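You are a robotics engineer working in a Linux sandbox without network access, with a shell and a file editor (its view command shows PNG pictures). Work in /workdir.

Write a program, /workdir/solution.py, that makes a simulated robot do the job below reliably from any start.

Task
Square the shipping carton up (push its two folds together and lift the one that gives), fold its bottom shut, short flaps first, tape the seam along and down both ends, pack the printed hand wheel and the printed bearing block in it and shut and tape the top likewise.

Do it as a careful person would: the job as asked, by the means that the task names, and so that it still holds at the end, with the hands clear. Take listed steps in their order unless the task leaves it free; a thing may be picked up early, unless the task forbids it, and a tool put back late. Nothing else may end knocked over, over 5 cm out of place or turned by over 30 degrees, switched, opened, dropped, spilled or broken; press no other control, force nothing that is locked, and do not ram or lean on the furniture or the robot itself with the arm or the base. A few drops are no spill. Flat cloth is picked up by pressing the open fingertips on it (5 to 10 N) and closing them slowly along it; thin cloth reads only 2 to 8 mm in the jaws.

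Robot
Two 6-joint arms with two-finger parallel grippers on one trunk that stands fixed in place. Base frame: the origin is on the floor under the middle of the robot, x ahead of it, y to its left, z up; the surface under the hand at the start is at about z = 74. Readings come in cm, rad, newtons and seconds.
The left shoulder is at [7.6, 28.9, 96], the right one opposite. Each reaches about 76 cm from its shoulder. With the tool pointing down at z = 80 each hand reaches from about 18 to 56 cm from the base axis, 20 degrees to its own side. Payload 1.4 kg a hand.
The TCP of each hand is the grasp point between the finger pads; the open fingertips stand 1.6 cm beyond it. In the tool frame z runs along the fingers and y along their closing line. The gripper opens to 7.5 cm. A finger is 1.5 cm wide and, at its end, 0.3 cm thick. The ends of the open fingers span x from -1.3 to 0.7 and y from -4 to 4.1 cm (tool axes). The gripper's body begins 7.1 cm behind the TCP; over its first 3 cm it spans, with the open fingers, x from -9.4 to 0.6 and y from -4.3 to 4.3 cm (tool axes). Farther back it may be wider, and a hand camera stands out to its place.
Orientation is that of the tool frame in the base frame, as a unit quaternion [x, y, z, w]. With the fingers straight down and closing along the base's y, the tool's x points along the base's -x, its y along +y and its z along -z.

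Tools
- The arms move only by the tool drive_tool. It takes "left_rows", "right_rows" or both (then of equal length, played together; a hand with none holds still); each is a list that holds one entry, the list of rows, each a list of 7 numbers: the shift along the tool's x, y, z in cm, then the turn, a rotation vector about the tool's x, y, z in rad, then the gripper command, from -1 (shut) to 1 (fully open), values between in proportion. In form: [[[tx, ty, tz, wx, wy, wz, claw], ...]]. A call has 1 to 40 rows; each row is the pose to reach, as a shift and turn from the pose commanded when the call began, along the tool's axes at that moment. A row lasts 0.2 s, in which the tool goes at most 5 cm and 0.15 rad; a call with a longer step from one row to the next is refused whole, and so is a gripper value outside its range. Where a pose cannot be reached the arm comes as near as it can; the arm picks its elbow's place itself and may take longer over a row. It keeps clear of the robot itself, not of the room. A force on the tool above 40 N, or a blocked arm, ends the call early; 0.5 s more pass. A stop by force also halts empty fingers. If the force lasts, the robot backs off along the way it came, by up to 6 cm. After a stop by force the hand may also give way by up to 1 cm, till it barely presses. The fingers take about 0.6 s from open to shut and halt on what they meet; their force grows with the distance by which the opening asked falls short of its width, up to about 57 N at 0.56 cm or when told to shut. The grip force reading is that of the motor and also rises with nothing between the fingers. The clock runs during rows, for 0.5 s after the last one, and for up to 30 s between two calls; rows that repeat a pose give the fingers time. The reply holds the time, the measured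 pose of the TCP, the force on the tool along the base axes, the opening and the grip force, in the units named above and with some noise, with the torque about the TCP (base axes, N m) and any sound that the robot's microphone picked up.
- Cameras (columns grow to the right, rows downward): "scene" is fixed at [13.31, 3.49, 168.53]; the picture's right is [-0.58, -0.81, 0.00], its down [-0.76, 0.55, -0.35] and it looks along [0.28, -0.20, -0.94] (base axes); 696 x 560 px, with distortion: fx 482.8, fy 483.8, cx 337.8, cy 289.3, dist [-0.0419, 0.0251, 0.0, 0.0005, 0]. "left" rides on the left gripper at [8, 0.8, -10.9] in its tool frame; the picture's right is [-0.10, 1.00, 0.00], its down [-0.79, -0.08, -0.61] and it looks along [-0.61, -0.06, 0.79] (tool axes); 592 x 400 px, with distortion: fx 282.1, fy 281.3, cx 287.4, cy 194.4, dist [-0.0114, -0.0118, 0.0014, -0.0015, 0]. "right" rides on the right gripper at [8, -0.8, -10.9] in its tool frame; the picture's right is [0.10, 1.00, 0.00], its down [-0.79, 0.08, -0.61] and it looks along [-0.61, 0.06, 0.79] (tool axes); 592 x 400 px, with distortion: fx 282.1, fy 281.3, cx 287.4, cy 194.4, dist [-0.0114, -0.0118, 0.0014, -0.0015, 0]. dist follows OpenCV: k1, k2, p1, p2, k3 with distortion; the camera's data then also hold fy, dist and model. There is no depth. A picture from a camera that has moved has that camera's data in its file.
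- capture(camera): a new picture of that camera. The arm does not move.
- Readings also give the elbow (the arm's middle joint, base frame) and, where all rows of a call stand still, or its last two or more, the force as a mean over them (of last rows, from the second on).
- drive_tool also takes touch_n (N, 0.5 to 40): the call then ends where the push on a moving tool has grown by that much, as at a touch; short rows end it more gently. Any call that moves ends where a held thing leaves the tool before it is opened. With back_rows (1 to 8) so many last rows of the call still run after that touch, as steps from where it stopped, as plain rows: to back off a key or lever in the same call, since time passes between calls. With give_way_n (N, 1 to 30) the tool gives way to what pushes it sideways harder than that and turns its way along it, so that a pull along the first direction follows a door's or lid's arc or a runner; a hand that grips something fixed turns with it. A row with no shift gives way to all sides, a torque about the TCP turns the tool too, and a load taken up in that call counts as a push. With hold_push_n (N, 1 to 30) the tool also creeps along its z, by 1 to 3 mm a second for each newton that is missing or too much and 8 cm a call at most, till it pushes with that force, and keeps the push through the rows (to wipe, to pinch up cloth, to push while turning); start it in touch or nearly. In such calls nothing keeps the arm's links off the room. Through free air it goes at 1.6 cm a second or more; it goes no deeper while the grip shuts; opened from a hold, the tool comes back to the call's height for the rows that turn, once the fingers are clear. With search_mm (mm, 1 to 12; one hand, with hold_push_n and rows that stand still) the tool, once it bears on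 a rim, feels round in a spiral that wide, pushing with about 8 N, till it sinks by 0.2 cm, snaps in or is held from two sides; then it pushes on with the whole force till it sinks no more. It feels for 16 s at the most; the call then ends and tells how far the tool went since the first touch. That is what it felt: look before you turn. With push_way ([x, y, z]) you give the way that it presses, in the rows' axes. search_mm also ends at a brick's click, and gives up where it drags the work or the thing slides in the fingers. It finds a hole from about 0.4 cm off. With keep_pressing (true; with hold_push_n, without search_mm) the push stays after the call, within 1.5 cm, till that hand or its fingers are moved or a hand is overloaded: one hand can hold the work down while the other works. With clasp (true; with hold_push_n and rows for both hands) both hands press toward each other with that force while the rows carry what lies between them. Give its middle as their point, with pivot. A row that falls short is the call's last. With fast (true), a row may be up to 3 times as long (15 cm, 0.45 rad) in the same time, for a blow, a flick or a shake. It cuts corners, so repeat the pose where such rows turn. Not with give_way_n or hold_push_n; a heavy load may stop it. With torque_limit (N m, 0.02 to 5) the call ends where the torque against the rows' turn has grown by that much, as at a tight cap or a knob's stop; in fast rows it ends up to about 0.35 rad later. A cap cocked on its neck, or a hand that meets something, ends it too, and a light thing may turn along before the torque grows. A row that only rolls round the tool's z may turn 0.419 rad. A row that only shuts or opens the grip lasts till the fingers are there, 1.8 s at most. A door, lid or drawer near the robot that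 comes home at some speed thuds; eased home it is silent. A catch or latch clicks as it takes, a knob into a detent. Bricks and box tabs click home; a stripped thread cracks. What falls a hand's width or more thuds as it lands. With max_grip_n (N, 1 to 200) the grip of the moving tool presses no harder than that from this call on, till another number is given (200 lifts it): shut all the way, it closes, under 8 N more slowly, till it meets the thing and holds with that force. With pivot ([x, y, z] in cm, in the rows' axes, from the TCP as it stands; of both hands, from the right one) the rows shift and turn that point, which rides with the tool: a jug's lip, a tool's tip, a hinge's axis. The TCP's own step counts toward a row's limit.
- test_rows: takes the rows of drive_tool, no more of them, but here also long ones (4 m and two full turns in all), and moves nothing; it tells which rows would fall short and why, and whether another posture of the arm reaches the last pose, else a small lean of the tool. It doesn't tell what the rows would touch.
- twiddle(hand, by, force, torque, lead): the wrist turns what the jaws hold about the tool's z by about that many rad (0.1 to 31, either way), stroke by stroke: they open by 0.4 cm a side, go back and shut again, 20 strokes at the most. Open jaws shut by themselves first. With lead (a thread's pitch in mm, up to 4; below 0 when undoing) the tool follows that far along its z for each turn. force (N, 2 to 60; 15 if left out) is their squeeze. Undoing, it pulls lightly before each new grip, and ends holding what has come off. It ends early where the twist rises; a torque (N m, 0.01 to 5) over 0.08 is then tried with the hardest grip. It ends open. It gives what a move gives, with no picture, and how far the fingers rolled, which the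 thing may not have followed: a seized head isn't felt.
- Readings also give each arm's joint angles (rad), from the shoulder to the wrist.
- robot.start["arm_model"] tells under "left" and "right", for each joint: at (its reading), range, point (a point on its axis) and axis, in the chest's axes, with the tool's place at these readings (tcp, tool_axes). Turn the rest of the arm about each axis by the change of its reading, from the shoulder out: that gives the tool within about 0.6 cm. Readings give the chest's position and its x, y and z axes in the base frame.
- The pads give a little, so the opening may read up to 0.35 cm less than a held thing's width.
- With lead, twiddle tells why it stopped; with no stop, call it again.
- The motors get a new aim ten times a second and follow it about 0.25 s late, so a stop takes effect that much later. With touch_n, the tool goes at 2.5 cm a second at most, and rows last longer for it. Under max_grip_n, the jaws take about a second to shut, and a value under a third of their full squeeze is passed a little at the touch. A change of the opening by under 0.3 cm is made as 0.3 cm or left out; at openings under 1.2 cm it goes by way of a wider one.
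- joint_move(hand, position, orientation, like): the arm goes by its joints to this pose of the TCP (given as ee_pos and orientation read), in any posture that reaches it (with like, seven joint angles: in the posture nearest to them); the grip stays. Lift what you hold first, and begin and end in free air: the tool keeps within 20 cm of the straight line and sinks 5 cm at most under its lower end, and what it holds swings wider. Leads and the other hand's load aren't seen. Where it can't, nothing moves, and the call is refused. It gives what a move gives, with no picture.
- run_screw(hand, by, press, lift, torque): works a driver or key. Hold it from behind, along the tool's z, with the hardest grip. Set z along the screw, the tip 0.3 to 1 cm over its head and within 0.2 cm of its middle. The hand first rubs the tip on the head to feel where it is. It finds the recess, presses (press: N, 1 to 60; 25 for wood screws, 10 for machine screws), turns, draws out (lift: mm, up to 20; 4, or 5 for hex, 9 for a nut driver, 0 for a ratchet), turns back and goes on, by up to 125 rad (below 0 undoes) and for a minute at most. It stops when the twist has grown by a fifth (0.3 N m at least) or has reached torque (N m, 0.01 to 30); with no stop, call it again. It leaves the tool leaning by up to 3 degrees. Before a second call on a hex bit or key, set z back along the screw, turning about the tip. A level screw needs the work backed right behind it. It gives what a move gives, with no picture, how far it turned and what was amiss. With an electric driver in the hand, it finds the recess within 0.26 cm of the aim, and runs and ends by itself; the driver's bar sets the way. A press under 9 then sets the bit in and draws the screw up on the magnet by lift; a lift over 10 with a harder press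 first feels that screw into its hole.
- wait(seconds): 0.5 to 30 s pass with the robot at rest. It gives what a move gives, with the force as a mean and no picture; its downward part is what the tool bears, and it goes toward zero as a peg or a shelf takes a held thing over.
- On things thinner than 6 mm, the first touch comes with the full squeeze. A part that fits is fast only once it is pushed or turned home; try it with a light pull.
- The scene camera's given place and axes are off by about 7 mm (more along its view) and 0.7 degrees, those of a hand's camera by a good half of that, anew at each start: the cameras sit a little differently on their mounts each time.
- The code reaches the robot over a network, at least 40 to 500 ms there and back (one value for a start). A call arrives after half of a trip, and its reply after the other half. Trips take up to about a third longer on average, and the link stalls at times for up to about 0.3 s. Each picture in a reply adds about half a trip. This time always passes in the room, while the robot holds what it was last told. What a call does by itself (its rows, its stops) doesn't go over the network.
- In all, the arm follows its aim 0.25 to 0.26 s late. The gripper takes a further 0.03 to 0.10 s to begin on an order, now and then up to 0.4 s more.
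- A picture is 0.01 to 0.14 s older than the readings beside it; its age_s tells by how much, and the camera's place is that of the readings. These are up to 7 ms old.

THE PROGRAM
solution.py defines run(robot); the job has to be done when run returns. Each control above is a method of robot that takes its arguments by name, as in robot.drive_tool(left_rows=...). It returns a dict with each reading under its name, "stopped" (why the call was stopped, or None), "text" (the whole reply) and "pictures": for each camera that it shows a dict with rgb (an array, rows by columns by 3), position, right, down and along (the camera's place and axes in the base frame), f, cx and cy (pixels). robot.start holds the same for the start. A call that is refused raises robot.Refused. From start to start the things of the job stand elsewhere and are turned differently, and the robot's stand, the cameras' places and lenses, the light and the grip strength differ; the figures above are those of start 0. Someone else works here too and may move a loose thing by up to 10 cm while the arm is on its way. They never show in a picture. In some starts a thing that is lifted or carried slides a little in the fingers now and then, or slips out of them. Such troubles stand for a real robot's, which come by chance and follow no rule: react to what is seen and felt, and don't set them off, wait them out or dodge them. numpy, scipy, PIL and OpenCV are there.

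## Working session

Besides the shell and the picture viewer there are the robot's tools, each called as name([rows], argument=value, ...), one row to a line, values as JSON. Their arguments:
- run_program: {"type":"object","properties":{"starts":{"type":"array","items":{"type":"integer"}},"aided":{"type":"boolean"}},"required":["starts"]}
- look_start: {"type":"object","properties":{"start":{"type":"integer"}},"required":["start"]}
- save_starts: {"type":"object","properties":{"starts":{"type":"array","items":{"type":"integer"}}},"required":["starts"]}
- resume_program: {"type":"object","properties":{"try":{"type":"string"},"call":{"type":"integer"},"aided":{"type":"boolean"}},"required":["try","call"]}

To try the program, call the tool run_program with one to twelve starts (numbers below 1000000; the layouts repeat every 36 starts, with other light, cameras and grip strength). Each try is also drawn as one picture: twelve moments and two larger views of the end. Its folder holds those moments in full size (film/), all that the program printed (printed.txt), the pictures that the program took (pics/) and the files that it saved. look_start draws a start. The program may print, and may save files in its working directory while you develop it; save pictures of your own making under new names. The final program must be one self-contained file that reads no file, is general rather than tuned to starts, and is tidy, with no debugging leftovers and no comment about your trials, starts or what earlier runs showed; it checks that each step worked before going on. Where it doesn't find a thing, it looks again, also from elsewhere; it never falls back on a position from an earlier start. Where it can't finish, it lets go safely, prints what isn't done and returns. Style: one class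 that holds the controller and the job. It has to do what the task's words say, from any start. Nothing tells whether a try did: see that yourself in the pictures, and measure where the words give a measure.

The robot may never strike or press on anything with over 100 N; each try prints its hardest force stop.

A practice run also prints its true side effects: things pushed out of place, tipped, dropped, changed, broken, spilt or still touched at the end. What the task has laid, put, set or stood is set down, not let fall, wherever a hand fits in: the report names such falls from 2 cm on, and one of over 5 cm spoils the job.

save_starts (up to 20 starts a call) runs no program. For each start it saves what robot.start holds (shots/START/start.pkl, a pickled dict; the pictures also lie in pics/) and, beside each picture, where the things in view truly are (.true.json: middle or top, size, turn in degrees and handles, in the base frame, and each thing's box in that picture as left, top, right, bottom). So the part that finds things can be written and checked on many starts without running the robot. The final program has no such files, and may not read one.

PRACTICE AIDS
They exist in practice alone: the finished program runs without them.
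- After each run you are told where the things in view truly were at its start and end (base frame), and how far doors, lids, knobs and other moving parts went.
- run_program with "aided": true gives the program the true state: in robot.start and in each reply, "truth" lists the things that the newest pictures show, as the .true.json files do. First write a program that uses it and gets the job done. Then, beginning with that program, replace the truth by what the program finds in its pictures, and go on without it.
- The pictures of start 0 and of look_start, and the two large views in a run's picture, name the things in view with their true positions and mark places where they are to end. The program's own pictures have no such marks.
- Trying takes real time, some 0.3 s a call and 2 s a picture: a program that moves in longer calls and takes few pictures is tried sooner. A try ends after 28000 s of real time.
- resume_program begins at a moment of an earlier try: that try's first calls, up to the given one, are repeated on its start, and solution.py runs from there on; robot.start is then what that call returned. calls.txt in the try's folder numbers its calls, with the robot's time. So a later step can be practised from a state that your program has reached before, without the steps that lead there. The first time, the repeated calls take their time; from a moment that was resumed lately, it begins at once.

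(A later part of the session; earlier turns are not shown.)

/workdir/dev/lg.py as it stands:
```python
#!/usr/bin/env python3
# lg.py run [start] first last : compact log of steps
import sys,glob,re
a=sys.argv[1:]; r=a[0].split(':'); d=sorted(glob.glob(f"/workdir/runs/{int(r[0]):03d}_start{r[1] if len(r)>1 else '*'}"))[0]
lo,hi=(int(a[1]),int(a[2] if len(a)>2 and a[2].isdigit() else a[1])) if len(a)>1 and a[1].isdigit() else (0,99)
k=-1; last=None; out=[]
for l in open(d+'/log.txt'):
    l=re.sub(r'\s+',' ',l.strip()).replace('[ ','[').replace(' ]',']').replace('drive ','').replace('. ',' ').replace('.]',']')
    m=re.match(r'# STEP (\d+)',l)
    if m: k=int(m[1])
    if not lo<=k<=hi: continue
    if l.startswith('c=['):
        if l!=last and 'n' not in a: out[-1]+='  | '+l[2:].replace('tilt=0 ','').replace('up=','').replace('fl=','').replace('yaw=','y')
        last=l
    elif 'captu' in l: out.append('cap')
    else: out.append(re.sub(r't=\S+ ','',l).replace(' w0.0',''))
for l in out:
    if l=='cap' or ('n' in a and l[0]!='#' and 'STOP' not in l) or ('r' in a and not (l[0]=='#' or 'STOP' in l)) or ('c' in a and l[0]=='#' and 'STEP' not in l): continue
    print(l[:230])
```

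run_program(starts=[113,116,118,126,127,108,125,105], aided=true)

```text
start 113: the program ran to its end; ended at 66 s after 26 calls; force stops 0; side effects: none; picture: runs/109_start113/film.png
truly, at the start (base frame, cm): shipping carton middle [43.2, -20.5, 74.2], turned -90.0 degrees; printed hand wheel middle [30.4, 1.7, 75.5], turned -97.0 degrees; shipping carton inside top [39.0, -20.5, 81.8], turned -90.0 degrees; printed bearing block middle [53.9, -5.1, 75.7], turned -125.0 degrees; shipping carton front bottom flap middle [34.6, -20.5, 74.2], turned to 0.0 degrees (shut 90.0, open 0.0); shipping carton left bottom flap middle [35.0, -17.5, 74.8], turned to 0.0 degrees (shut 90.0, open 0.0); shipping carton back bottom flap middle [34.6, -35.5, 75.1], turned to 0.0 degrees (shut 90.0, open 0.0); shipping carton left wall middle [43.2, -17.5, 74.8], turned to 2.0 degrees (shut 90.0, open 0.0); shipping carton back wall middle [43.2, -35.5, 75.1], turned to 178.0 degrees (shut 90.0, open 0.0); shipping carton left top flap middle [51.4, -17.5, 74.8], turned to 0.0 degrees (shut 90.0, open 0.0); shipping carton front top flap middle [51.8, -20.5, 74.2], turned to 0.0 degrees (shut 90.0, open 0.0); shipping carton back top flap middle [51.8, -35.5, 75.1], turned to 0.0 degrees (shut 90.0, open 0.0); red tape gun middle [46.6, -59.1, 76.9], turned 10.0 degrees
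truly, at the end (base frame, cm): shipping carton middle [43.2, -20.5, 74.2], turned -90.0 degrees; printed hand wheel middle [30.4, 1.7, 75.5], turned -97.0 degrees; shipping carton inside top [39.0, -20.5, 81.8], turned -90.0 degrees; printed bearing block middle [53.9, -5.1, 75.7], turned -125.0 degrees; red tape gun middle [46.6, -59.1, 76.9], turned 10.0 degrees; shipping carton back wall middle [43.2, -35.5, 75.1], turned to 178.0 degrees (shut 90.0, open 0.0); shipping carton back bottom flap middle [34.6, -35.5, 75.1], turned to 0.0 degrees (shut 90.0, open 0.0); shipping carton back top flap middle [51.8, -35.5, 75.1], turned to 0.0 degrees (shut 90.0, open 0.0); stepper driver middle [41.5, -74.0, 75.1], turned 82.0 degrees; stepper driver middle [48.9, -74.0, 75.1], turned -5.0 degrees; stepper driver middle [45.2, -79.5, 75.1], turned -98.0 degrees; stepper driver middle [37.7, -79.5, 75.1], turned -90.0 degrees; stepper driver middle [52.7, -79.5, 75.1], turned 100.0 degrees; shipping carton front bottom flap middle [34.6, -20.5, 74.2], turned to 0.0 degrees (shut 90.0, open 0.0); shipping carton front top flap middle [51.8, -20.5, 74.2], turned to 0.0 degrees (shut 90.0, open 0.0); shipping carton left wall middle [43.2, -17.5, 74.8], turned to 2.0 degrees (shut 90.0, open 0.0)
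truly, parts that move: shipping carton front bottom flap turns from 90 (shut) to 0 (open) degrees: 0 at the start, 0 to 0 on the way, 0 at the end; shipping carton left bottom flap turns from 90 (shut) to 0 (open) degrees: 0 at the start, 0 to 0 on the way, 0 at the end; shipping carton back bottom flap turns from 90 (shut) to 0 (open) degrees: 0 at the start, 0 to 0 on the way, 0 at the end; shipping carton left wall turns from 90 (shut) to 0 (open) degrees: 2 at the start, 2 to 2 on the way, 2 at the end; shipping carton back wall turns from 90 (shut) to 0 (open) degrees: 178 at the start, 178 to 178 on the way, 178 at the end; shipping carton left top flap turns from 90 (shut) to 0 (open) degrees: 0 at the start, 0 to 0 on the way, 0 at the end; shipping carton front top flap turns from 90 (shut) to 0 (open) degrees: 0 at the start, 0 to 0 on the way, 0 at the end; shipping carton back top flap turns from 90 (shut) to 0 (open) degrees: 0 at the start, 0 to 0 on the way, 0 at the end
END open the flat carton calls 26 t 59 err [0.1 0.1]
Done: the carton is packed and taped.

start 116: the program ran to its end; ended at 63 s after 26 calls; force stops 0; side effects: none; picture: runs/109_start116/film.png
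truly, at the start (base frame, cm): shipping carton middle [49.6, -17.5, 74.2], turned -103.0 degrees; printed hand wheel middle [52.1, 9.9, 75.5], turned 8.0 degrees; shipping carton inside top [45.5, -16.5, 81.8], turned -103.0 degrees; printed bearing block middle [44.0, 3.8, 75.7], turned -54.0 degrees; shipping carton back bottom flap middle [37.8, -30.0, 75.1], turned to 0.0 degrees (shut 90.0, open 0.0); shipping carton front bottom flap middle [41.2, -15.5, 74.2], turned to 0.0 degrees (shut 90.0, open 0.0); shipping carton left bottom flap middle [42.3, -12.6, 74.8], turned to 0.0 degrees (shut 90.0, open 0.0); shipping carton back wall middle [46.2, -32.0, 75.1], turned to 178.0 degrees (shut 90.0, open 0.0); shipping carton left wall middle [50.3, -14.5, 74.8], turned to 2.0 degrees (shut 90.0, open 0.0); shipping carton back top flap middle [54.6, -34.1, 75.1], turned to 0.0 degrees (shut 90.0, open 0.0); shipping carton left top flap middle [58.4, -16.5, 74.8], turned to 0.0 degrees (shut 90.0, open 0.0); shipping carton front top flap middle [58.0, -19.5, 74.2], turned to 0.0 degrees (shut 90.0, open 0.0); red tape gun middle [48.8, -52.7, 76.9], turned 13.0 degrees
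truly, at the end (base frame, cm): shipping carton middle [49.6, -17.5, 74.2], turned -103.0 degrees; printed hand wheel middle [52.1, 9.9, 75.5], turned 8.0 degrees; shipping carton inside top [45.5, -16.5, 81.8], turned -103.0 degrees; printed bearing block middle [44.0, 3.8, 75.7], turned -54.0 degrees; red tape gun middle [48.8, -52.7, 76.9], turned 13.0 degrees; shipping carton right bottom flap middle [37.4, -33.1, 74.4], turned to -0.0 degrees (shut 90.0, open 0.0); stepper driver middle [46.5, -69.0, 75.1], turned 82.0 degrees; shipping carton back bottom flap middle [37.8, -30.0, 75.1], turned to 0.0 degrees (shut 90.0, open 0.0); shipping carton right wall middle [45.5, -35.0, 74.4], turned to 2.0 degrees (shut 90.0, open 0.0); stepper driver middle [42.7, -74.5, 75.1], turned -90.0 degrees; shipping carton back wall middle [46.2, -32.0, 75.1], turned to 178.0 degrees (shut 90.0, open 0.0); stepper driver middle [53.9, -69.0, 75.1], turned -5.0 degrees; shipping carton right top flap middle [53.5, -36.9, 74.4], turned to -0.0 degrees (shut 90.0, open 0.0); stepper driver middle [50.2, -74.5, 75.1], turned -98.0 degrees; shipping carton back top flap middle [54.6, -34.1, 75.1], turned to 0.0 degrees (shut 90.0, open 0.0); stepper driver middle [57.7, -74.5, 75.1], turned 100.0 degrees
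truly, parts that move: shipping carton back bottom flap turns from 90 (shut) to 0 (open) degrees: 0 at the start, 0 to 0 on the way, 0 at the end; shipping carton front bottom flap turns from 90 (shut) to 0 (open) degrees: 0 at the start, 0 to 0 on the way, 0 at the end; shipping carton left bottom flap turns from 90 (shut) to 0 (open) degrees: 0 at the start, 0 to 0 on the way, 0 at the end; shipping carton back wall turns from 90 (shut) to 0 (open) degrees: 178 at the start, 178 to 178 on the way, 178 at the end; shipping carton left wall turns from 90 (shut) to 0 (open) degrees: 2 at the start, 2 to 2 on the way, 2 at the end; shipping carton back top flap turns from 90 (shut) to 0 (open) degrees: 0 at the start, 0 to 0 on the way, 0 at the end; shipping carton left top flap turns from 90 (shut) to 0 (open) degrees: 0 at the start, 0 to 0 on the way, 0 at the end; shipping carton front top flap turns from 90 (shut) to 0 (open) degrees: 0 at the start, 0 to 0 on the way, 0 at the end
END open the flat carton calls 26 t 57 err [-0.1  0.3]
Done: the carton is packed and taped.

start 118: the program ran to its end; ended at 75 s after 39 calls; force stops 0; side effects: none; picture: runs/109_start118/film.png
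truly, at the start (base frame, cm): printed hand wheel middle [59.0, 1.0, 75.5], turned -139.0 degrees; shipping carton inside top [49.0, -15.5, 81.8], turned -90.0 degrees; printed bearing block middle [43.4, 11.3, 75.7], turned 150.0 degrees; shipping carton back bottom flap middle [44.6, -30.5, 75.1], turned to 0.0 degrees (shut 90.0, open 0.0); shipping carton front bottom flap middle [44.6, -15.5, 74.2], turned to 0.0 degrees (shut 90.0, open 0.0); shipping carton right bottom flap middle [45.0, -33.5, 74.4], turned to -0.0 degrees (shut 90.0, open 0.0); shipping carton left bottom flap middle [45.0, -12.5, 74.8], turned to 0.0 degrees (shut 90.0, open 0.0); shipping carton back wall middle [53.2, -30.5, 75.1], turned to 178.0 degrees (shut 90.0, open 0.0); shipping carton right wall middle [53.2, -33.5, 74.4], turned to 2.0 degrees (shut 90.0, open 0.0); shipping carton left wall middle [53.2, -12.5, 74.8], turned to 2.0 degrees (shut 90.0, open 0.0); shipping carton back top flap middle [61.8, -30.5, 75.1], turned to 0.0 degrees (shut 90.0, open 0.0); shipping carton right top flap middle [61.4, -33.5, 74.4], turned to -0.0 degrees (shut 90.0, open 0.0); shipping carton front top flap middle [61.8, -15.5, 74.2], turned to 0.0 degrees (shut 90.0, open 0.0); shipping carton left top flap middle [61.4, -12.5, 74.8], turned to 0.0 degrees (shut 90.0, open 0.0)
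truly, at the end (base frame, cm): shipping carton middle [53.2, -15.5, 74.2], turned -90.0 degrees; printed hand wheel middle [59.0, 1.0, 75.5], turned -139.0 degrees; shipping carton inside top [49.0, -15.5, 81.8], turned -90.0 degrees; printed bearing block middle [43.4, 11.3, 75.7], turned 150.0 degrees; shipping carton right bottom flap middle [45.0, -33.5, 74.4], turned to -0.0 degrees (shut 90.0, open 0.0); shipping carton back bottom flap middle [44.6, -30.5, 75.1], turned to 0.0 degrees (shut 90.0, open 0.0); shipping carton right wall middle [53.2, -33.5, 74.4], turned to 2.0 degrees (shut 90.0, open 0.0); shipping carton back wall middle [53.2, -30.5, 75.1], turned to 178.0 degrees (shut 90.0, open 0.0); red tape gun middle [56.6, -54.1, 76.9], turned 10.0 degrees; stepper driver middle [51.5, -69.0, 75.1], turned 82.0 degrees; stepper driver middle [47.7, -74.5, 75.1], turned -90.0 degrees
truly, parts that move: shipping carton back bottom flap turns from 90 (shut) to 0 (open) degrees: 0 at the start, 0 to 0 on the way, 0 at the end; shipping carton front bottom flap turns from 90 (shut) to 0 (open) degrees: 0 at the start, 0 to 0 on the way, 0 at the end; shipping carton right bottom flap turns from 90 (shut) to 0 (open) degrees: -0 at the start, -0 to -0 on the way, -0 at the end; shipping carton left bottom flap turns from 90 (shut) to 0 (open) degrees: 0 at the start, 0 to 0 on the way, 0 at the end; shipping carton back wall turns from 90 (shut) to 0 (open) degrees: 178 at the start, 178 to 178 on the way, 178 at the end; shipping carton right wall turns from 90 (shut) to 0 (open) degrees: 2 at the start, 2 to 2 on the way, 2 at the end; shipping carton left wall turns from 90 (shut) to 0 (open) degrees: 2 at the start, 2 to 2 on the way, 2 at the end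; shipping carton back top flap turns from 90 (shut) to 0 (open) degrees: 0 at the start, 0 to 0 on the way, 0 at the end
END open the flat carton calls 39 t 75 err [-0.1 -0.2]
Done: the carton is packed and taped.

start 126: the program ran to its end; ended at 63 s after 26 calls; force stops 0; side effects: none; picture: runs/109_start126/film.png
truly, at the start (base frame, cm): shipping carton middle [44.7, -12.5, 74.2], turned -89.0 degrees; printed hand wheel middle [35.5, 9.3, 75.5], turned 100.0 degrees; shipping carton inside top [40.5, -12.6, 81.8], turned -89.0 degrees; printed bearing block middle [47.3, 11.1, 75.7], turned 165.0 degrees; shipping carton back bottom flap middle [36.5, -27.7, 75.1], turned to 0.0 degrees (shut 90.0, open 0.0); shipping carton front bottom flap middle [36.1, -12.7, 74.2], turned to 0.0 degrees (shut 90.0, open 0.0); shipping carton back wall middle [45.1, -27.5, 75.1], turned to 178.0 degrees (shut 90.0, open 0.0); shipping carton left bottom flap middle [36.4, -9.7, 74.8], turned to 0.0 degrees (shut 90.0, open 0.0); shipping carton left wall middle [44.6, -9.5, 74.8], turned to 2.0 degrees (shut 90.0, open 0.0); shipping carton back top flap middle [53.7, -27.2, 75.1], turned to 0.0 degrees (shut 90.0, open 0.0); shipping carton front top flap middle [53.3, -12.3, 74.2], turned to 0.0 degrees (shut 90.0, open 0.0); shipping carton left top flap middle [52.9, -9.3, 74.8], turned to 0.0 degrees (shut 90.0, open 0.0); red tape gun middle [50.8, -51.5, 76.9], turned 3.0 degrees
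truly, at the end (base frame, cm): shipping carton middle [44.7, -12.5, 74.2], turned -89.0 degrees; printed hand wheel middle [35.5, 9.3, 75.5], turned 100.0 degrees; shipping carton inside top [40.5, -12.6, 81.8], turned -89.0 degrees; printed bearing block middle [47.3, 11.1, 75.7], turned 165.0 degrees; shipping carton right bottom flap middle [36.9, -30.7, 74.4], turned to -0.0 degrees (shut 90.0, open 0.0); red tape gun middle [50.8, -51.5, 76.9], turned 3.0 degrees; shipping carton back bottom flap middle [36.5, -27.7, 75.1], turned to 0.0 degrees (shut 90.0, open 0.0); stepper driver middle [41.5, -64.0, 75.1], turned 82.0 degrees; shipping carton right wall middle [45.2, -30.5, 74.4], turned to 2.0 degrees (shut 90.0, open 0.0); shipping carton back wall middle [45.1, -27.5, 75.1], turned to 178.0 degrees (shut 90.0, open 0.0); stepper driver middle [48.9, -64.0, 75.1], turned -5.0 degrees; stepper driver middle [37.7, -69.5, 75.1], turned -90.0 degrees; stepper driver middle [45.2, -69.5, 75.1], turned -98.0 degrees; shipping carton back top flap middle [53.7, -27.2, 75.1], turned to 0.0 degrees (shut 90.0, open 0.0); stepper driver middle [52.7, -69.5, 75.1], turned 100.0 degrees; shipping carton front bottom flap middle [36.1, -12.7, 74.2], turned to 0.0 degrees (shut 90.0, open 0.0)
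truly, parts that move: shipping carton back bottom flap turns from 90 (shut) to 0 (open) degrees: 0 at the start, 0 to 0 on the way, 0 at the end; shipping carton front bottom flap turns from 90 (shut) to 0 (open) degrees: 0 at the start, 0 to 0 on the way, 0 at the end; shipping carton back wall turns from 90 (shut) to 0 (open) degrees: 178 at the start, 178 to 178 on the way, 178 at the end; shipping carton left bottom flap turns from 90 (shut) to 0 (open) degrees: 0 at the start, 0 to 0 on the way, 0 at the end; shipping carton left wall turns from 90 (shut) to 0 (open) degrees: 2 at the start, 2 to 2 on the way, 2 at the end; shipping carton back top flap turns from 90 (shut) to 0 (open) degrees: 0 at the start, 0 to 0 on the way, 0 at the end; shipping carton front top flap turns from 90 (shut) to 0 (open) degrees: 0 at the start, 0 to 0 on the way, 0 at the end; shipping carton left top flap turns from 90 (shut) to 0 (open) degrees: 0 at the start, 0 to 0 on the way, 0 at the end
END open the flat carton calls 26 t 57 err [-0.4 -0.3]
Done: the carton is packed and taped.

start 127: the program ran to its end; ended at 60 s after 26 calls; force stops 0; side effects: none; picture: runs/109_start127/film.png
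truly, at the start (base frame, cm): shipping carton middle [51.1, -16.5, 74.2], turned -91.0 degrees; printed hand wheel middle [45.6, 7.1, 75.5], turned 140.0 degrees; shipping carton inside top [46.9, -16.4, 81.8], turned -91.0 degrees; printed bearing block middle [32.5, -1.9, 75.7], turned 8.0 degrees; shipping carton back bottom flap middle [42.2, -31.3, 75.1], turned to 0.0 degrees (shut 90.0, open 0.0); shipping carton front bottom flap middle [42.5, -16.3, 74.2], turned to 0.0 degrees (shut 90.0, open 0.0); shipping carton left bottom flap middle [42.9, -13.3, 74.8], turned to 0.0 degrees (shut 90.0, open 0.0); shipping carton back wall middle [50.8, -31.4, 75.1], turned to 178.0 degrees (shut 90.0, open 0.0); shipping carton left wall middle [51.2, -13.4, 74.8], turned to 2.0 degrees (shut 90.0, open 0.0); red tape gun middle [43.8, -50.8, 76.9], turned 5.0 degrees; shipping carton back top flap middle [59.5, -31.6, 75.1], turned to 0.0 degrees (shut 90.0, open 0.0); shipping carton front top flap middle [59.7, -16.6, 74.2], turned to 0.0 degrees (shut 90.0, open 0.0); shipping carton left top flap middle [59.4, -13.6, 74.8], turned to 0.0 degrees (shut 90.0, open 0.0); carton leaflet middle [74.1, -18.4, 87.3], turned -85.0 degrees
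truly, at the end (base frame, cm): shipping carton middle [51.1, -16.5, 74.2], turned -91.0 degrees; printed hand wheel middle [45.6, 7.1, 75.5], turned 140.0 degrees; shipping carton inside top [46.9, -16.4, 81.8], turned -91.0 degrees; printed bearing block middle [32.5, -1.9, 75.7], turned 8.0 degrees; red tape gun middle [43.8, -50.8, 76.9], turned 5.0 degrees; stepper driver middle [41.5, -69.0, 75.1], turned 82.0 degrees; stepper driver middle [37.7, -74.5, 75.1], turned -90.0 degrees; shipping carton right bottom flap middle [42.5, -34.3, 74.4], turned to -0.0 degrees (shut 90.0, open 0.0); shipping carton back bottom flap middle [42.2, -31.3, 75.1], turned to 0.0 degrees (shut 90.0, open 0.0); stepper driver middle [48.9, -69.0, 75.1], turned -5.0 degrees; stepper driver middle [45.2, -74.5, 75.1], turned -98.0 degrees; shipping carton right wall middle [50.8, -34.5, 74.4], turned to 2.0 degrees (shut 90.0, open 0.0); shipping carton back wall middle [50.8, -31.4, 75.1], turned to 178.0 degrees (shut 90.0, open 0.0); stepper driver middle [52.7, -74.5, 75.1], turned 100.0 degrees; shipping carton right top flap middle [59.0, -34.6, 74.4], turned to -0.0 degrees (shut 90.0, open 0.0); shipping carton back top flap middle [59.5, -31.6, 75.1], turned to 0.0 degrees (shut 90.0, open 0.0)
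truly, parts that move: shipping carton back bottom flap turns from 90 (shut) to 0 (open) degrees: 0 at the start, 0 to 0 on the way, 0 at the end; shipping carton front bottom flap turns from 90 (shut) to 0 (open) degrees: 0 at the start, 0 to 0 on the way, 0 at the end; shipping carton left bottom flap turns from 90 (shut) to 0 (open) degrees: 0 at the start, 0 to 0 on the way, 0 at the end; shipping carton back wall turns from 90 (shut) to 0 (open) degrees: 178 at the start, 178 to 178 on the way, 178 at the end; shipping carton left wall turns from 90 (shut) to 0 (open) degrees: 2 at the start, 2 to 2 on the way, 2 at the end; shipping carton back top flap turns from 90 (shut) to 0 (open) degrees: 0 at the start, 0 to 0 on the way, 0 at the end; shipping carton front top flap turns from 90 (shut) to 0 (open) degrees: 0 at the start, 0 to 0 on the way, 0 at the end; shipping carton left top flap turns from 90 (shut) to 0 (open) degrees: 0 at the start, 0 to 0 on the way, 0 at the end
END open the flat carton calls 26 t 54 err [ 0.  -0.1]
Done: the carton is packed and taped.

start 108: the program ran to its end; ended at 62 s after 25 calls; force stops 0; side effects: none; picture: runs/109_start108/film.png
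truly, at the start (base frame, cm): shipping carton middle [37.8, -14.4, 74.2], turned -90.0 degrees; printed hand wheel middle [34.2, 3.4, 75.5], turned -122.0 degrees; shipping carton inside top [33.6, -14.3, 81.8], turned -90.0 degrees; printed bearing block middle [45.7, 2.8, 75.7], turned -108.0 degrees; shipping carton back wall middle [37.7, -29.3, 75.1], turned to 178.0 degrees (shut 90.0, open 0.0); shipping carton back bottom flap middle [29.1, -29.3, 75.1], turned to 0.0 degrees (shut 90.0, open 0.0); shipping carton right wall middle [37.7, -32.4, 74.4], turned to 2.0 degrees (shut 90.0, open 0.0); shipping carton right bottom flap middle [29.5, -32.3, 74.4], turned to -0.0 degrees (shut 90.0, open 0.0); shipping carton back top flap middle [46.4, -29.4, 75.1], turned to 0.0 degrees (shut 90.0, open 0.0); shipping carton right top flap middle [46.0, -32.4, 74.4], turned to -0.0 degrees (shut 90.0, open 0.0); shipping carton front bottom flap middle [29.2, -14.3, 74.2], turned to 0.0 degrees (shut 90.0, open 0.0); shipping carton left wall middle [37.8, -11.3, 74.8], turned to 2.0 degrees (shut 90.0, open 0.0); shipping carton left bottom flap middle [29.6, -11.3, 74.8], turned to 0.0 degrees (shut 90.0, open 0.0); shipping carton front top flap middle [46.4, -14.4, 74.2], turned to 0.0 degrees (shut 90.0, open 0.0); shipping carton left top flap middle [46.0, -11.4, 74.8], turned to 0.0 degrees (shut 90.0, open 0.0); red tape gun middle [46.5, -56.8, 76.9], turned 1.0 degrees
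truly, at the end (base frame, cm): shipping carton middle [37.8, -14.4, 74.2], turned -90.0 degrees; printed hand wheel middle [34.2, 3.4, 75.5], turned -122.0 degrees; shipping carton inside top [33.6, -14.3, 81.8], turned -90.0 degrees; printed bearing block middle [45.7, 2.8, 75.7], turned -108.0 degrees; shipping carton left bottom flap middle [29.6, -11.3, 74.8], turned to 0.0 degrees (shut 90.0, open 0.0); shipping carton front bottom flap middle [29.2, -14.3, 74.2], turned to 0.0 degrees (shut 90.0, open 0.0); shipping carton left wall middle [37.8, -11.3, 74.8], turned to 2.0 degrees (shut 90.0, open 0.0); shipping carton back bottom flap middle [29.1, -29.3, 75.1], turned to 0.0 degrees (shut 90.0, open 0.0); shipping carton back wall middle [37.7, -29.3, 75.1], turned to 178.0 degrees (shut 90.0, open 0.0); shipping carton right bottom flap middle [29.5, -32.3, 74.4], turned to -0.0 degrees (shut 90.0, open 0.0); shipping carton left top flap middle [46.0, -11.4, 74.8], turned to 0.0 degrees (shut 90.0, open 0.0); shipping carton right wall middle [37.7, -32.4, 74.4], turned to 2.0 degrees (shut 90.0, open 0.0); shipping carton front top flap middle [46.4, -14.4, 74.2], turned to 0.0 degrees (shut 90.0, open 0.0); shipping carton back top flap middle [46.4, -29.4, 75.1], turned to 0.0 degrees (shut 90.0, open 0.0); shipping carton right top flap middle [46.0, -32.4, 74.4], turned to -0.0 degrees (shut 90.0, open 0.0)
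truly, parts that move: shipping carton back wall turns from 90 (shut) to 0 (open) degrees: 178 at the start, 178 to 178 on the way, 178 at the end; shipping carton back bottom flap turns from 90 (shut) to 0 (open) degrees: 0 at the start, 0 to 0 on the way, 0 at the end; shipping carton right wall turns from 90 (shut) to 0 (open) degrees: 2 at the start, 2 to 2 on the way, 2 at the end; shipping carton right bottom flap turns from 90 (shut) to 0 (open) degrees: -0 at the start, -0 to -0 on the way, -0 at the end; shipping carton back top flap turns from 90 (shut) to 0 (open) degrees: 0 at the start, 0 to 0 on the way, 0 at the end; shipping carton right top flap turns from 90 (shut) to 0 (open) degrees: -0 at the start, -0 to -0 on the way, -0 at the end; shipping carton front bottom flap turns from 90 (shut) to 0 (open) degrees: 0 at the start, 0 to 0 on the way, 0 at the end; shipping carton left wall turns from 90 (shut) to 0 (open) degrees: 2 at the start, 2 to 2 on the way, 2 at the end
END open the flat carton calls 25 t 52 err [-0.1 -0. ]
Done: the carton is packed and taped.

start 125: the program ran to its end; ended at 61 s after 26 calls; force stops 0; side effects: none; picture: runs/109_start125/film.png
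truly, at the start (base frame, cm): shipping carton middle [44.7, -24.8, 74.2], turned -83.0 degrees; printed hand wheel middle [38.3, 1.7, 75.5], turned 49.0 degrees; shipping carton inside top [40.6, -25.4, 81.8], turned -83.0 degrees; printed bearing block middle [54.2, 0.3, 75.7], turned 75.0 degrees; shipping carton back bottom flap middle [38.1, -40.8, 75.1], turned to 0.0 degrees (shut 90.0, open 0.0); shipping carton back wall middle [46.6, -39.7, 75.1], turned to 178.0 degrees (shut 90.0, open 0.0); shipping carton front bottom flap middle [36.2, -25.9, 74.2], turned to 0.0 degrees (shut 90.0, open 0.0); shipping carton left bottom flap middle [36.2, -22.9, 74.8], turned to 0.0 degrees (shut 90.0, open 0.0); shipping carton back top flap middle [55.2, -38.6, 75.1], turned to 0.0 degrees (shut 90.0, open 0.0); shipping carton left wall middle [44.4, -21.9, 74.8], turned to 2.0 degrees (shut 90.0, open 0.0); red tape gun middle [49.0, -60.4, 76.9], turned 13.0 degrees; shipping carton front top flap middle [53.3, -23.8, 74.2], turned to 0.0 degrees (shut 90.0, open 0.0); shipping carton left top flap middle [52.5, -20.8, 74.8], turned to 0.0 degrees (shut 90.0, open 0.0); stepper driver middle [41.5, -74.0, 75.1], turned 82.0 degrees; stepper driver middle [48.9, -74.0, 75.1], turned -5.0 degrees
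truly, at the end (base frame, cm): shipping carton middle [44.7, -24.8, 74.2], turned -83.0 degrees; printed hand wheel middle [38.3, 1.7, 75.5], turned 49.0 degrees; shipping carton inside top [40.6, -25.4, 81.8], turned -83.0 degrees; printed bearing block middle [54.2, 0.3, 75.7], turned 75.0 degrees; stepper driver middle [37.7, -79.5, 75.1], turned -90.0 degrees; stepper driver middle [41.5, -74.0, 75.1], turned 82.0 degrees; shipping carton back bottom flap middle [38.1, -40.8, 75.1], turned to 0.0 degrees (shut 90.0, open 0.0); stepper driver middle [45.2, -79.5, 75.1], turned -98.0 degrees
truly, parts that move: shipping carton back bottom flap turns from 90 (shut) to 0 (open) degrees: 0 at the start, 0 to 0 on the way, 0 at the end; shipping carton back wall turns from 90 (shut) to 0 (open) degrees: 178 at the start, 178 to 178 on the way, 178 at the end; shipping carton front bottom flap turns from 90 (shut) to 0 (open) degrees: 0 at the start, 0 to 0 on the way, 0 at the end; shipping carton left bottom flap turns from 90 (shut) to 0 (open) degrees: 0 at the start, 0 to 0 on the way, 0 at the end; shipping carton back top flap turns from 90 (shut) to 0 (open) degrees: 0 at the start, 0 to 0 on the way, 0 at the end; shipping carton left wall turns from 90 (shut) to 0 (open) degrees: 2 at the start, 2 to 2 on the way, 2 at the end; shipping carton front top flap turns from 90 (shut) to 0 (open) degrees: 0 at the start, 0 to 0 on the way, 0 at the end; shipping carton left top flap turns from 90 (shut) to 0 (open) degrees: 0 at the start, 0 to 0 on the way, 0 at the end
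END open the flat carton calls 26 t 56 err [0.1 0.4]
Done: the carton is packed and taped.

start 105: the program ran to its end; ended at 131 s after 54 calls; force stops 0; side effects: none; picture: runs/109_start105/film.png
truly, at the start (base frame, cm): shipping carton middle [35.1, 2.4, 74.2], turned -77.0 degrees; printed hand wheel middle [36.1, 21.6, 75.5], turned 172.0 degrees; shipping carton inside top [31.0, 1.4, 81.8], turned -77.0 degrees; printed bearing block middle [46.0, 24.4, 75.7], turned 140.0 degrees; shipping carton left bottom flap middle [26.4, 3.4, 74.8], turned to 0.0 degrees (shut 90.0, open 0.0); shipping carton front bottom flap middle [26.7, 0.4, 74.2], turned to 0.0 degrees (shut 90.0, open 0.0); shipping carton left wall middle [34.5, 5.3, 74.8], turned to 2.0 degrees (shut 90.0, open 0.0); shipping carton back bottom flap middle [30.1, -14.2, 75.1], turned to 0.0 degrees (shut 90.0, open 0.0); shipping carton back wall middle [38.5, -12.2, 75.1], turned to 178.0 degrees (shut 90.0, open 0.0); shipping carton left top flap middle [42.5, 7.2, 74.8], turned to 0.0 degrees (shut 90.0, open 0.0); shipping carton front top flap middle [43.5, 4.3, 74.2], turned to 0.0 degrees (shut 90.0, open 0.0); shipping carton back top flap middle [46.9, -10.3, 75.1], turned to 0.0 degrees (shut 90.0, open 0.0); carton leaflet middle [65.8, 1.4, 87.3], turned -100.0 degrees
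truly, at the end (base frame, cm): shipping carton middle [35.1, 2.4, 74.2], turned -77.0 degrees; printed hand wheel middle [36.1, 21.6, 75.5], turned 172.0 degrees; shipping carton inside top [31.0, 1.4, 81.8], turned -77.0 degrees; printed bearing block middle [46.0, 24.4, 75.7], turned 140.0 degrees; shipping carton back bottom flap middle [30.1, -14.2, 75.1], turned to 0.0 degrees (shut 90.0, open 0.0); shipping carton front bottom flap middle [26.7, 0.4, 74.2], turned to 0.0 degrees (shut 90.0, open 0.0); shipping carton back wall middle [38.5, -12.2, 75.1], turned to 178.0 degrees (shut 90.0, open 0.0); shipping carton left bottom flap middle [26.4, 3.4, 74.8], turned to 0.0 degrees (shut 90.0, open 0.0); shipping carton left wall middle [34.5, 5.3, 74.8], turned to 2.0 degrees (shut 90.0, open 0.0); shipping carton back top flap middle [46.9, -10.3, 75.1], turned to 0.0 degrees (shut 90.0, open 0.0); shipping carton front top flap middle [43.5, 4.3, 74.2], turned to 0.0 degrees (shut 90.0, open 0.0); shipping carton left top flap middle [42.5, 7.2, 74.8], turned to 0.0 degrees (shut 90.0, open 0.0); red tape gun middle [38.7, -41.5, 76.9], turned 9.0 degrees
truly, parts that move: shipping carton left bottom flap turns from 90 (shut) to 0 (open) degrees: 0 at the start, 0 to 0 on the way, 0 at the end; shipping carton front bottom flap turns from 90 (shut) to 0 (open) degrees: 0 at the start, 0 to 0 on the way, 0 at the end; shipping carton left wall turns from 90 (shut) to 0 (open) degrees: 2 at the start, 2 to 2 on the way, 2 at the end; shipping carton back bottom flap turns from 90 (shut) to 0 (open) degrees: 0 at the start, 0 to 0 on the way, 0 at the end; shipping carton back wall turns from 90 (shut) to 0 (open) degrees: 178 at the start, 178 to 178 on the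 way, 178 at the end; shipping carton left top flap turns from 90 (shut) to 0 (open) degrees: 0 at the start, 0 to 0 on the way, 0 at the end; shipping carton front top flap turns from 90 (shut) to 0 (open) degrees: 0 at the start, 0 to 0 on the way, 0 at the end; shipping carton back top flap turns from 90 (shut) to 0 (open) degrees: 0 at the start, 0 to 0 on the way, 0 at the end
END open the flat carton calls 54 t 130 err [-1.   0.6]
Done: the carton is packed and taped.
```

```bash
cd /workdir; for s in 113 116 118 126 127 108 125 105; do echo "== $s"; python3 dev/lg.py 109:$s 0 0 n | cut -c1-230; done
```

```text
== 113
# STEP 0 find the things call 0
# SIGHT [1.7 -0 2.1] [-3.4 2.1 7.6] mis0.06
# SIGHT [0.5 -0.6 1.1] [0.7 -0.1 -0.1] mis0.02
# SIGHT [-0.1 0.1 1.3] [-0.1 0.7 0] mis0.06
# SIGHT [2.2 -0.4 0.9] [0.1 -4.9 -0.4] mis0.04
# SIGHT [1.5 0.2 0.5] [0.2 -0.9 0] mis0.01
# SIGHT [1.1 -0.9 -0] [0.2 -0.7 0.5] mis0.05
# PLAN edge 24.5 side 10.5 leaflet [66.6 -30.3 74] 0 lens [2.4 3.9] slack [0 0.7 0.2 1.2 0 -7.7] [0 0.5 -0.2 4.1 0.5 -0.6] st 42,-7,-25 45,-1,-13
# SEEN c=[43.3 -28 74.4] up=+b yaw=-0 tilsh=2 fl=0 0 0 0|0 0 0 0 mis0.01 ERR [0.1 0.1] 1 sh-0
== 116
# STEP 0 find the things call 0
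# SIGHT [0.5 -2.7 4.5] [-4.3 -3.4 0.8] mis0.14
# SIGHT [-0.2 0.2 0.8] [-0.6 0.2 -0.3] mis0.03
# SIGHT [0.5 0.8 0.6] [0.4 0.3 -0.7] mis0.08
# SIGHT [-1.3 -0.1 -0.2] [-1.2 2.3 -0.7] mis0.03
# SIGHT [-0.3 0.2 0.3] [-0.7 -0.4 -0.2] mis0.03
# SIGHT [0.1 0.5 0.2] [-0.1 -0.3 -0.3] mis0.03
# PLAN edge 29.5 side 15.25 leaflet [75.8 -17.2 74] 4 lens [0.7 -1] slack [0.1 0.3 -0 6 -0.4 -1] [0 0 0.1 -2.4 -0.7 0] st 42,-7,-25 47,1,-16
# SEEN c=[47.7 -24.6 74.4] up=+b yaw=-13 tilsh=2 fl=0 0 0 0|0 0 0 0 mis0.01 ERR [-0.1 0.3] 0 sh-0
== 118
# STEP 0 find the things call 0
# SIGHT [0.2 -1.6 0.6] [-0.8 1.2 2.2] mis0.04
# SIGHT [0.6 -1.6 0.6] [-0.9 0 0.6] mis0.04
# SIGHT [-0 -1.6 0.4] [-0.1 -0.5 0.3] mis0.04
# SIGHT [1.4 0.2 0.6] [1.6 -4.4 -4.6] mis0.02
# SIGHT [0.2 -0.3 0] [0.2 -0.9 -0.4] mis0.01
# SIGHT [0.4 -0.4 -0.6] [1.1 -0.7 0.1] mis0.02
# PLAN edge 34.75 side 14.25 leaflet [76.1 -24.9 74] -3 lens [-2.7 -4.9] slack [0 -0.2 -0.1 0.9 0.4 -2.4] [-0 0.2 -0 4.4 1.9 -3.9] st 46,-9,-28 48,1,-16
# SEEN c=[53.1 -23.1 74.4] up=+b yaw=-1 tilsh=2 fl=0 0 0 0|0 0 0 0 mis0.04 ERR [-0.1 -0.2] 1 sh-0 gun[-0.6 0.9]
== 126
# STEP 0 find the things call 0
# SIGHT [1.4 -1.8 1.6] [-1 -1.8 -0.6] mis0.08
# SIGHT [1.1 -0.8 0.1] [-0.6 -0.3 0.2] mis0.03
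# SIGHT [1.3 -0.3 0.4] [0.5 -1.1 0.3] mis0.08
# SIGHT [2.1 1.6 1.9] [1.5 -5.8 2.2] mis0.07
# SIGHT [0.7 -0.9 0.3] [-0.2 -0.4 0.4] mis0.02
# SIGHT [0.4 0.1 0.2] [0.4 -0.1 0.4] mis0.04
# PLAN edge 24.5 side 19.75 leaflet [67.5 -18.9 74] -14 lens [3.3 3.1] slack [0.2 -0.3 -0.3 2.9 -0.7 0.9] [-0.1 0.3 0.3 5.4 0.5 2.4] st 42,-7,-25 45,-1,-13
# SEEN c=[44.5 -20.3 74.4] up=+b yaw=1 tilsh=2 fl=0 0 0 0|0 0 0 0 mis0.03 ERR [-0.4 -0.3] 1 sh-0
== 127
# STEP 0 find the things call 0
# SIGHT [-1 -2 3.2] [-2.2 -2 0.5] mis0.10
# SIGHT [-0.5 -0.4 0.8] [-0.8 -0.8 0.2] mis0.04
# SIGHT [-1.1 0.3 0.6] [0.1 0.7 -0.2] mis0.05
# SIGHT [-0.9 0.6 0.7] [1.5 -3.2 -4.4] mis0.04
# SIGHT [-1.4 0.6 0.5] [-0.3 -1 -0.8] mis0.03
# SIGHT [-1.2 0.3 -0.1] [0.1 -0.6 -0.1] mis0.04
# PLAN edge 24.25 side 14.75 leaflet [64 -19.4 74] 5 lens [-3.6 -6] slack [0.2 0.2 -0.1 4 -0.3 -0.4] [0 0.8 0.3 1.5 1.6 -3.7] st 42,-7,-25 45,-7,-22
# SEEN c=[51 -24.2 74.4] up=+b yaw=-1 tilsh=2 fl=0 0 0 0|0 0 0 0 mis0.01 ERR [0 -0.1] 0 sh-0
== 108
# STEP 0 find the things call 0
# SIGHT [-1.8 -2.9 1.6] [-2.9 4.6 3.2] mis0.08
# SIGHT [-0.4 -2.9 0.6] [-0 0.4 0.3] mis0.04
# SIGHT [-1.1 -2.4 1] [0.7 1.6 0.3] mis0.10
# SIGHT [-0.7 -1.7 0.7] [-1.4 -1.3 0.5] mis0.03
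# SIGHT [-1.4 -2.4 0.4] [-0.8 -0.1 -0] mis0.02
# SIGHT [-1.1 -2 0.3] [-0 -0.6 -0] mis0.03
# PLAN edge 24.0 side 14.5 leaflet [71.9 -13.9 74] -8 lens [-1.9 -12.8] slack [0.2 -0.2 -0.1 1.4 2.7 -4.5] [-0 0.1 0.3 0.7 -0.5 0.9] st 42,-7,-25 45,-1,-13
# SEEN c=[37.7 -21.9 74.4] up=+b yaw=-0 tilsh=2 fl=0 0 0 0|0 0 0 0 mis0.01 ERR [-0.1 -0] 0 sh-1
== 125
# STEP 0 find the things call 0
# SIGHT [-1.4 2 0.6] [-1.3 2.1 2.4] mis0.03
# SIGHT [-1.1 1.9 0.9] [-1 0.7 -0.7] mis0.04
# SIGHT [-0.5 1.5 0.7] [0.4 -0.3 0.4] mis0.03
# SIGHT [-1.3 3.7 -0.7] [0.9 -0.6 2.3] mis0.02
# SIGHT [-1.2 2.5 -0.5] [-1.6 -1.1 -0.3] mis0.02
# SIGHT [-0.9 2.9 -0.4] [1.3 0.4 0.4] mis0.02
# PLAN edge 23.0 side 11.5 leaflet [65.3 -22 74] 13 lens [4.9 -6.9] slack [0.1 -0.1 -0.2 0.7 1.4 -2.9] [-0 0.2 0.1 -0.3 0.9 2.7] st 42,-7,-25 45,-7,-22
# SEEN c=[45.8 -32 74.4] up=+b yaw=8 tilsh=2 fl=0 0 0 0|0 0 0 0 mis0.01 ERR [0.1 0.4] 1 sh-0 block[-0.6 0.8]
== 105
# STEP 0 find the things call 0
# SIGHT [4.1 11.4 -5.8] [-0.4 -3.2 -1.4] mis0.24
# SIGHT [11.6 14.7 -4.7] [-3.7 15 -1.5] mis0.12
# SIGHT [8.3 5.1 -1] [-8.7 -6 -8.2] mis0.21
# SIGHT [13 11.7 6.8] [-6.6 11.7 -5.9] mis0.09
# SIGHT [16.7 17.6 -5.1] [-18.5 3.5 12] mis0.05
# SIGHT [9.4 2.4 7.1] [0.9 11.8 2.1] mis0.19
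# SIGHT [12.4 0.8 2.3] [-4.7 -4.4 -2] mis0.31
# SIGHT [2.8 4.7 7.9] [-2.3 18.7 -9.6] mis0.14
# SIGHT [9.3 -0.3 2.9] [-15.3 20.5 5.2] mis0.06
# SIGHT [7.5 6.3 7.7] [-2.1 4 5.7] mis0.18
# PLAN edge 18.485196790325787 side 1.7437658580229431 leaflet [52.6 2.5 74] -15 lens [42.8 -3.4] slack [0.4 -0.6 -0.5 3.9 14.5 5.3] [-0.2 -8.3 0.6 2.7 0.2 -6.3] st 39,-15,-40 39,-11,-40
# SEEN c=[35.8 -4.4 74.5] up=+b yaw=21 tilsh=2 fl=0 0 0 0|0 0 0 0 mis0.06 ERR [-1 0.6] 8 sh-0 gun[-1.3 -0.1] block[-3.7 4.6] wheel[2.3 8]
```

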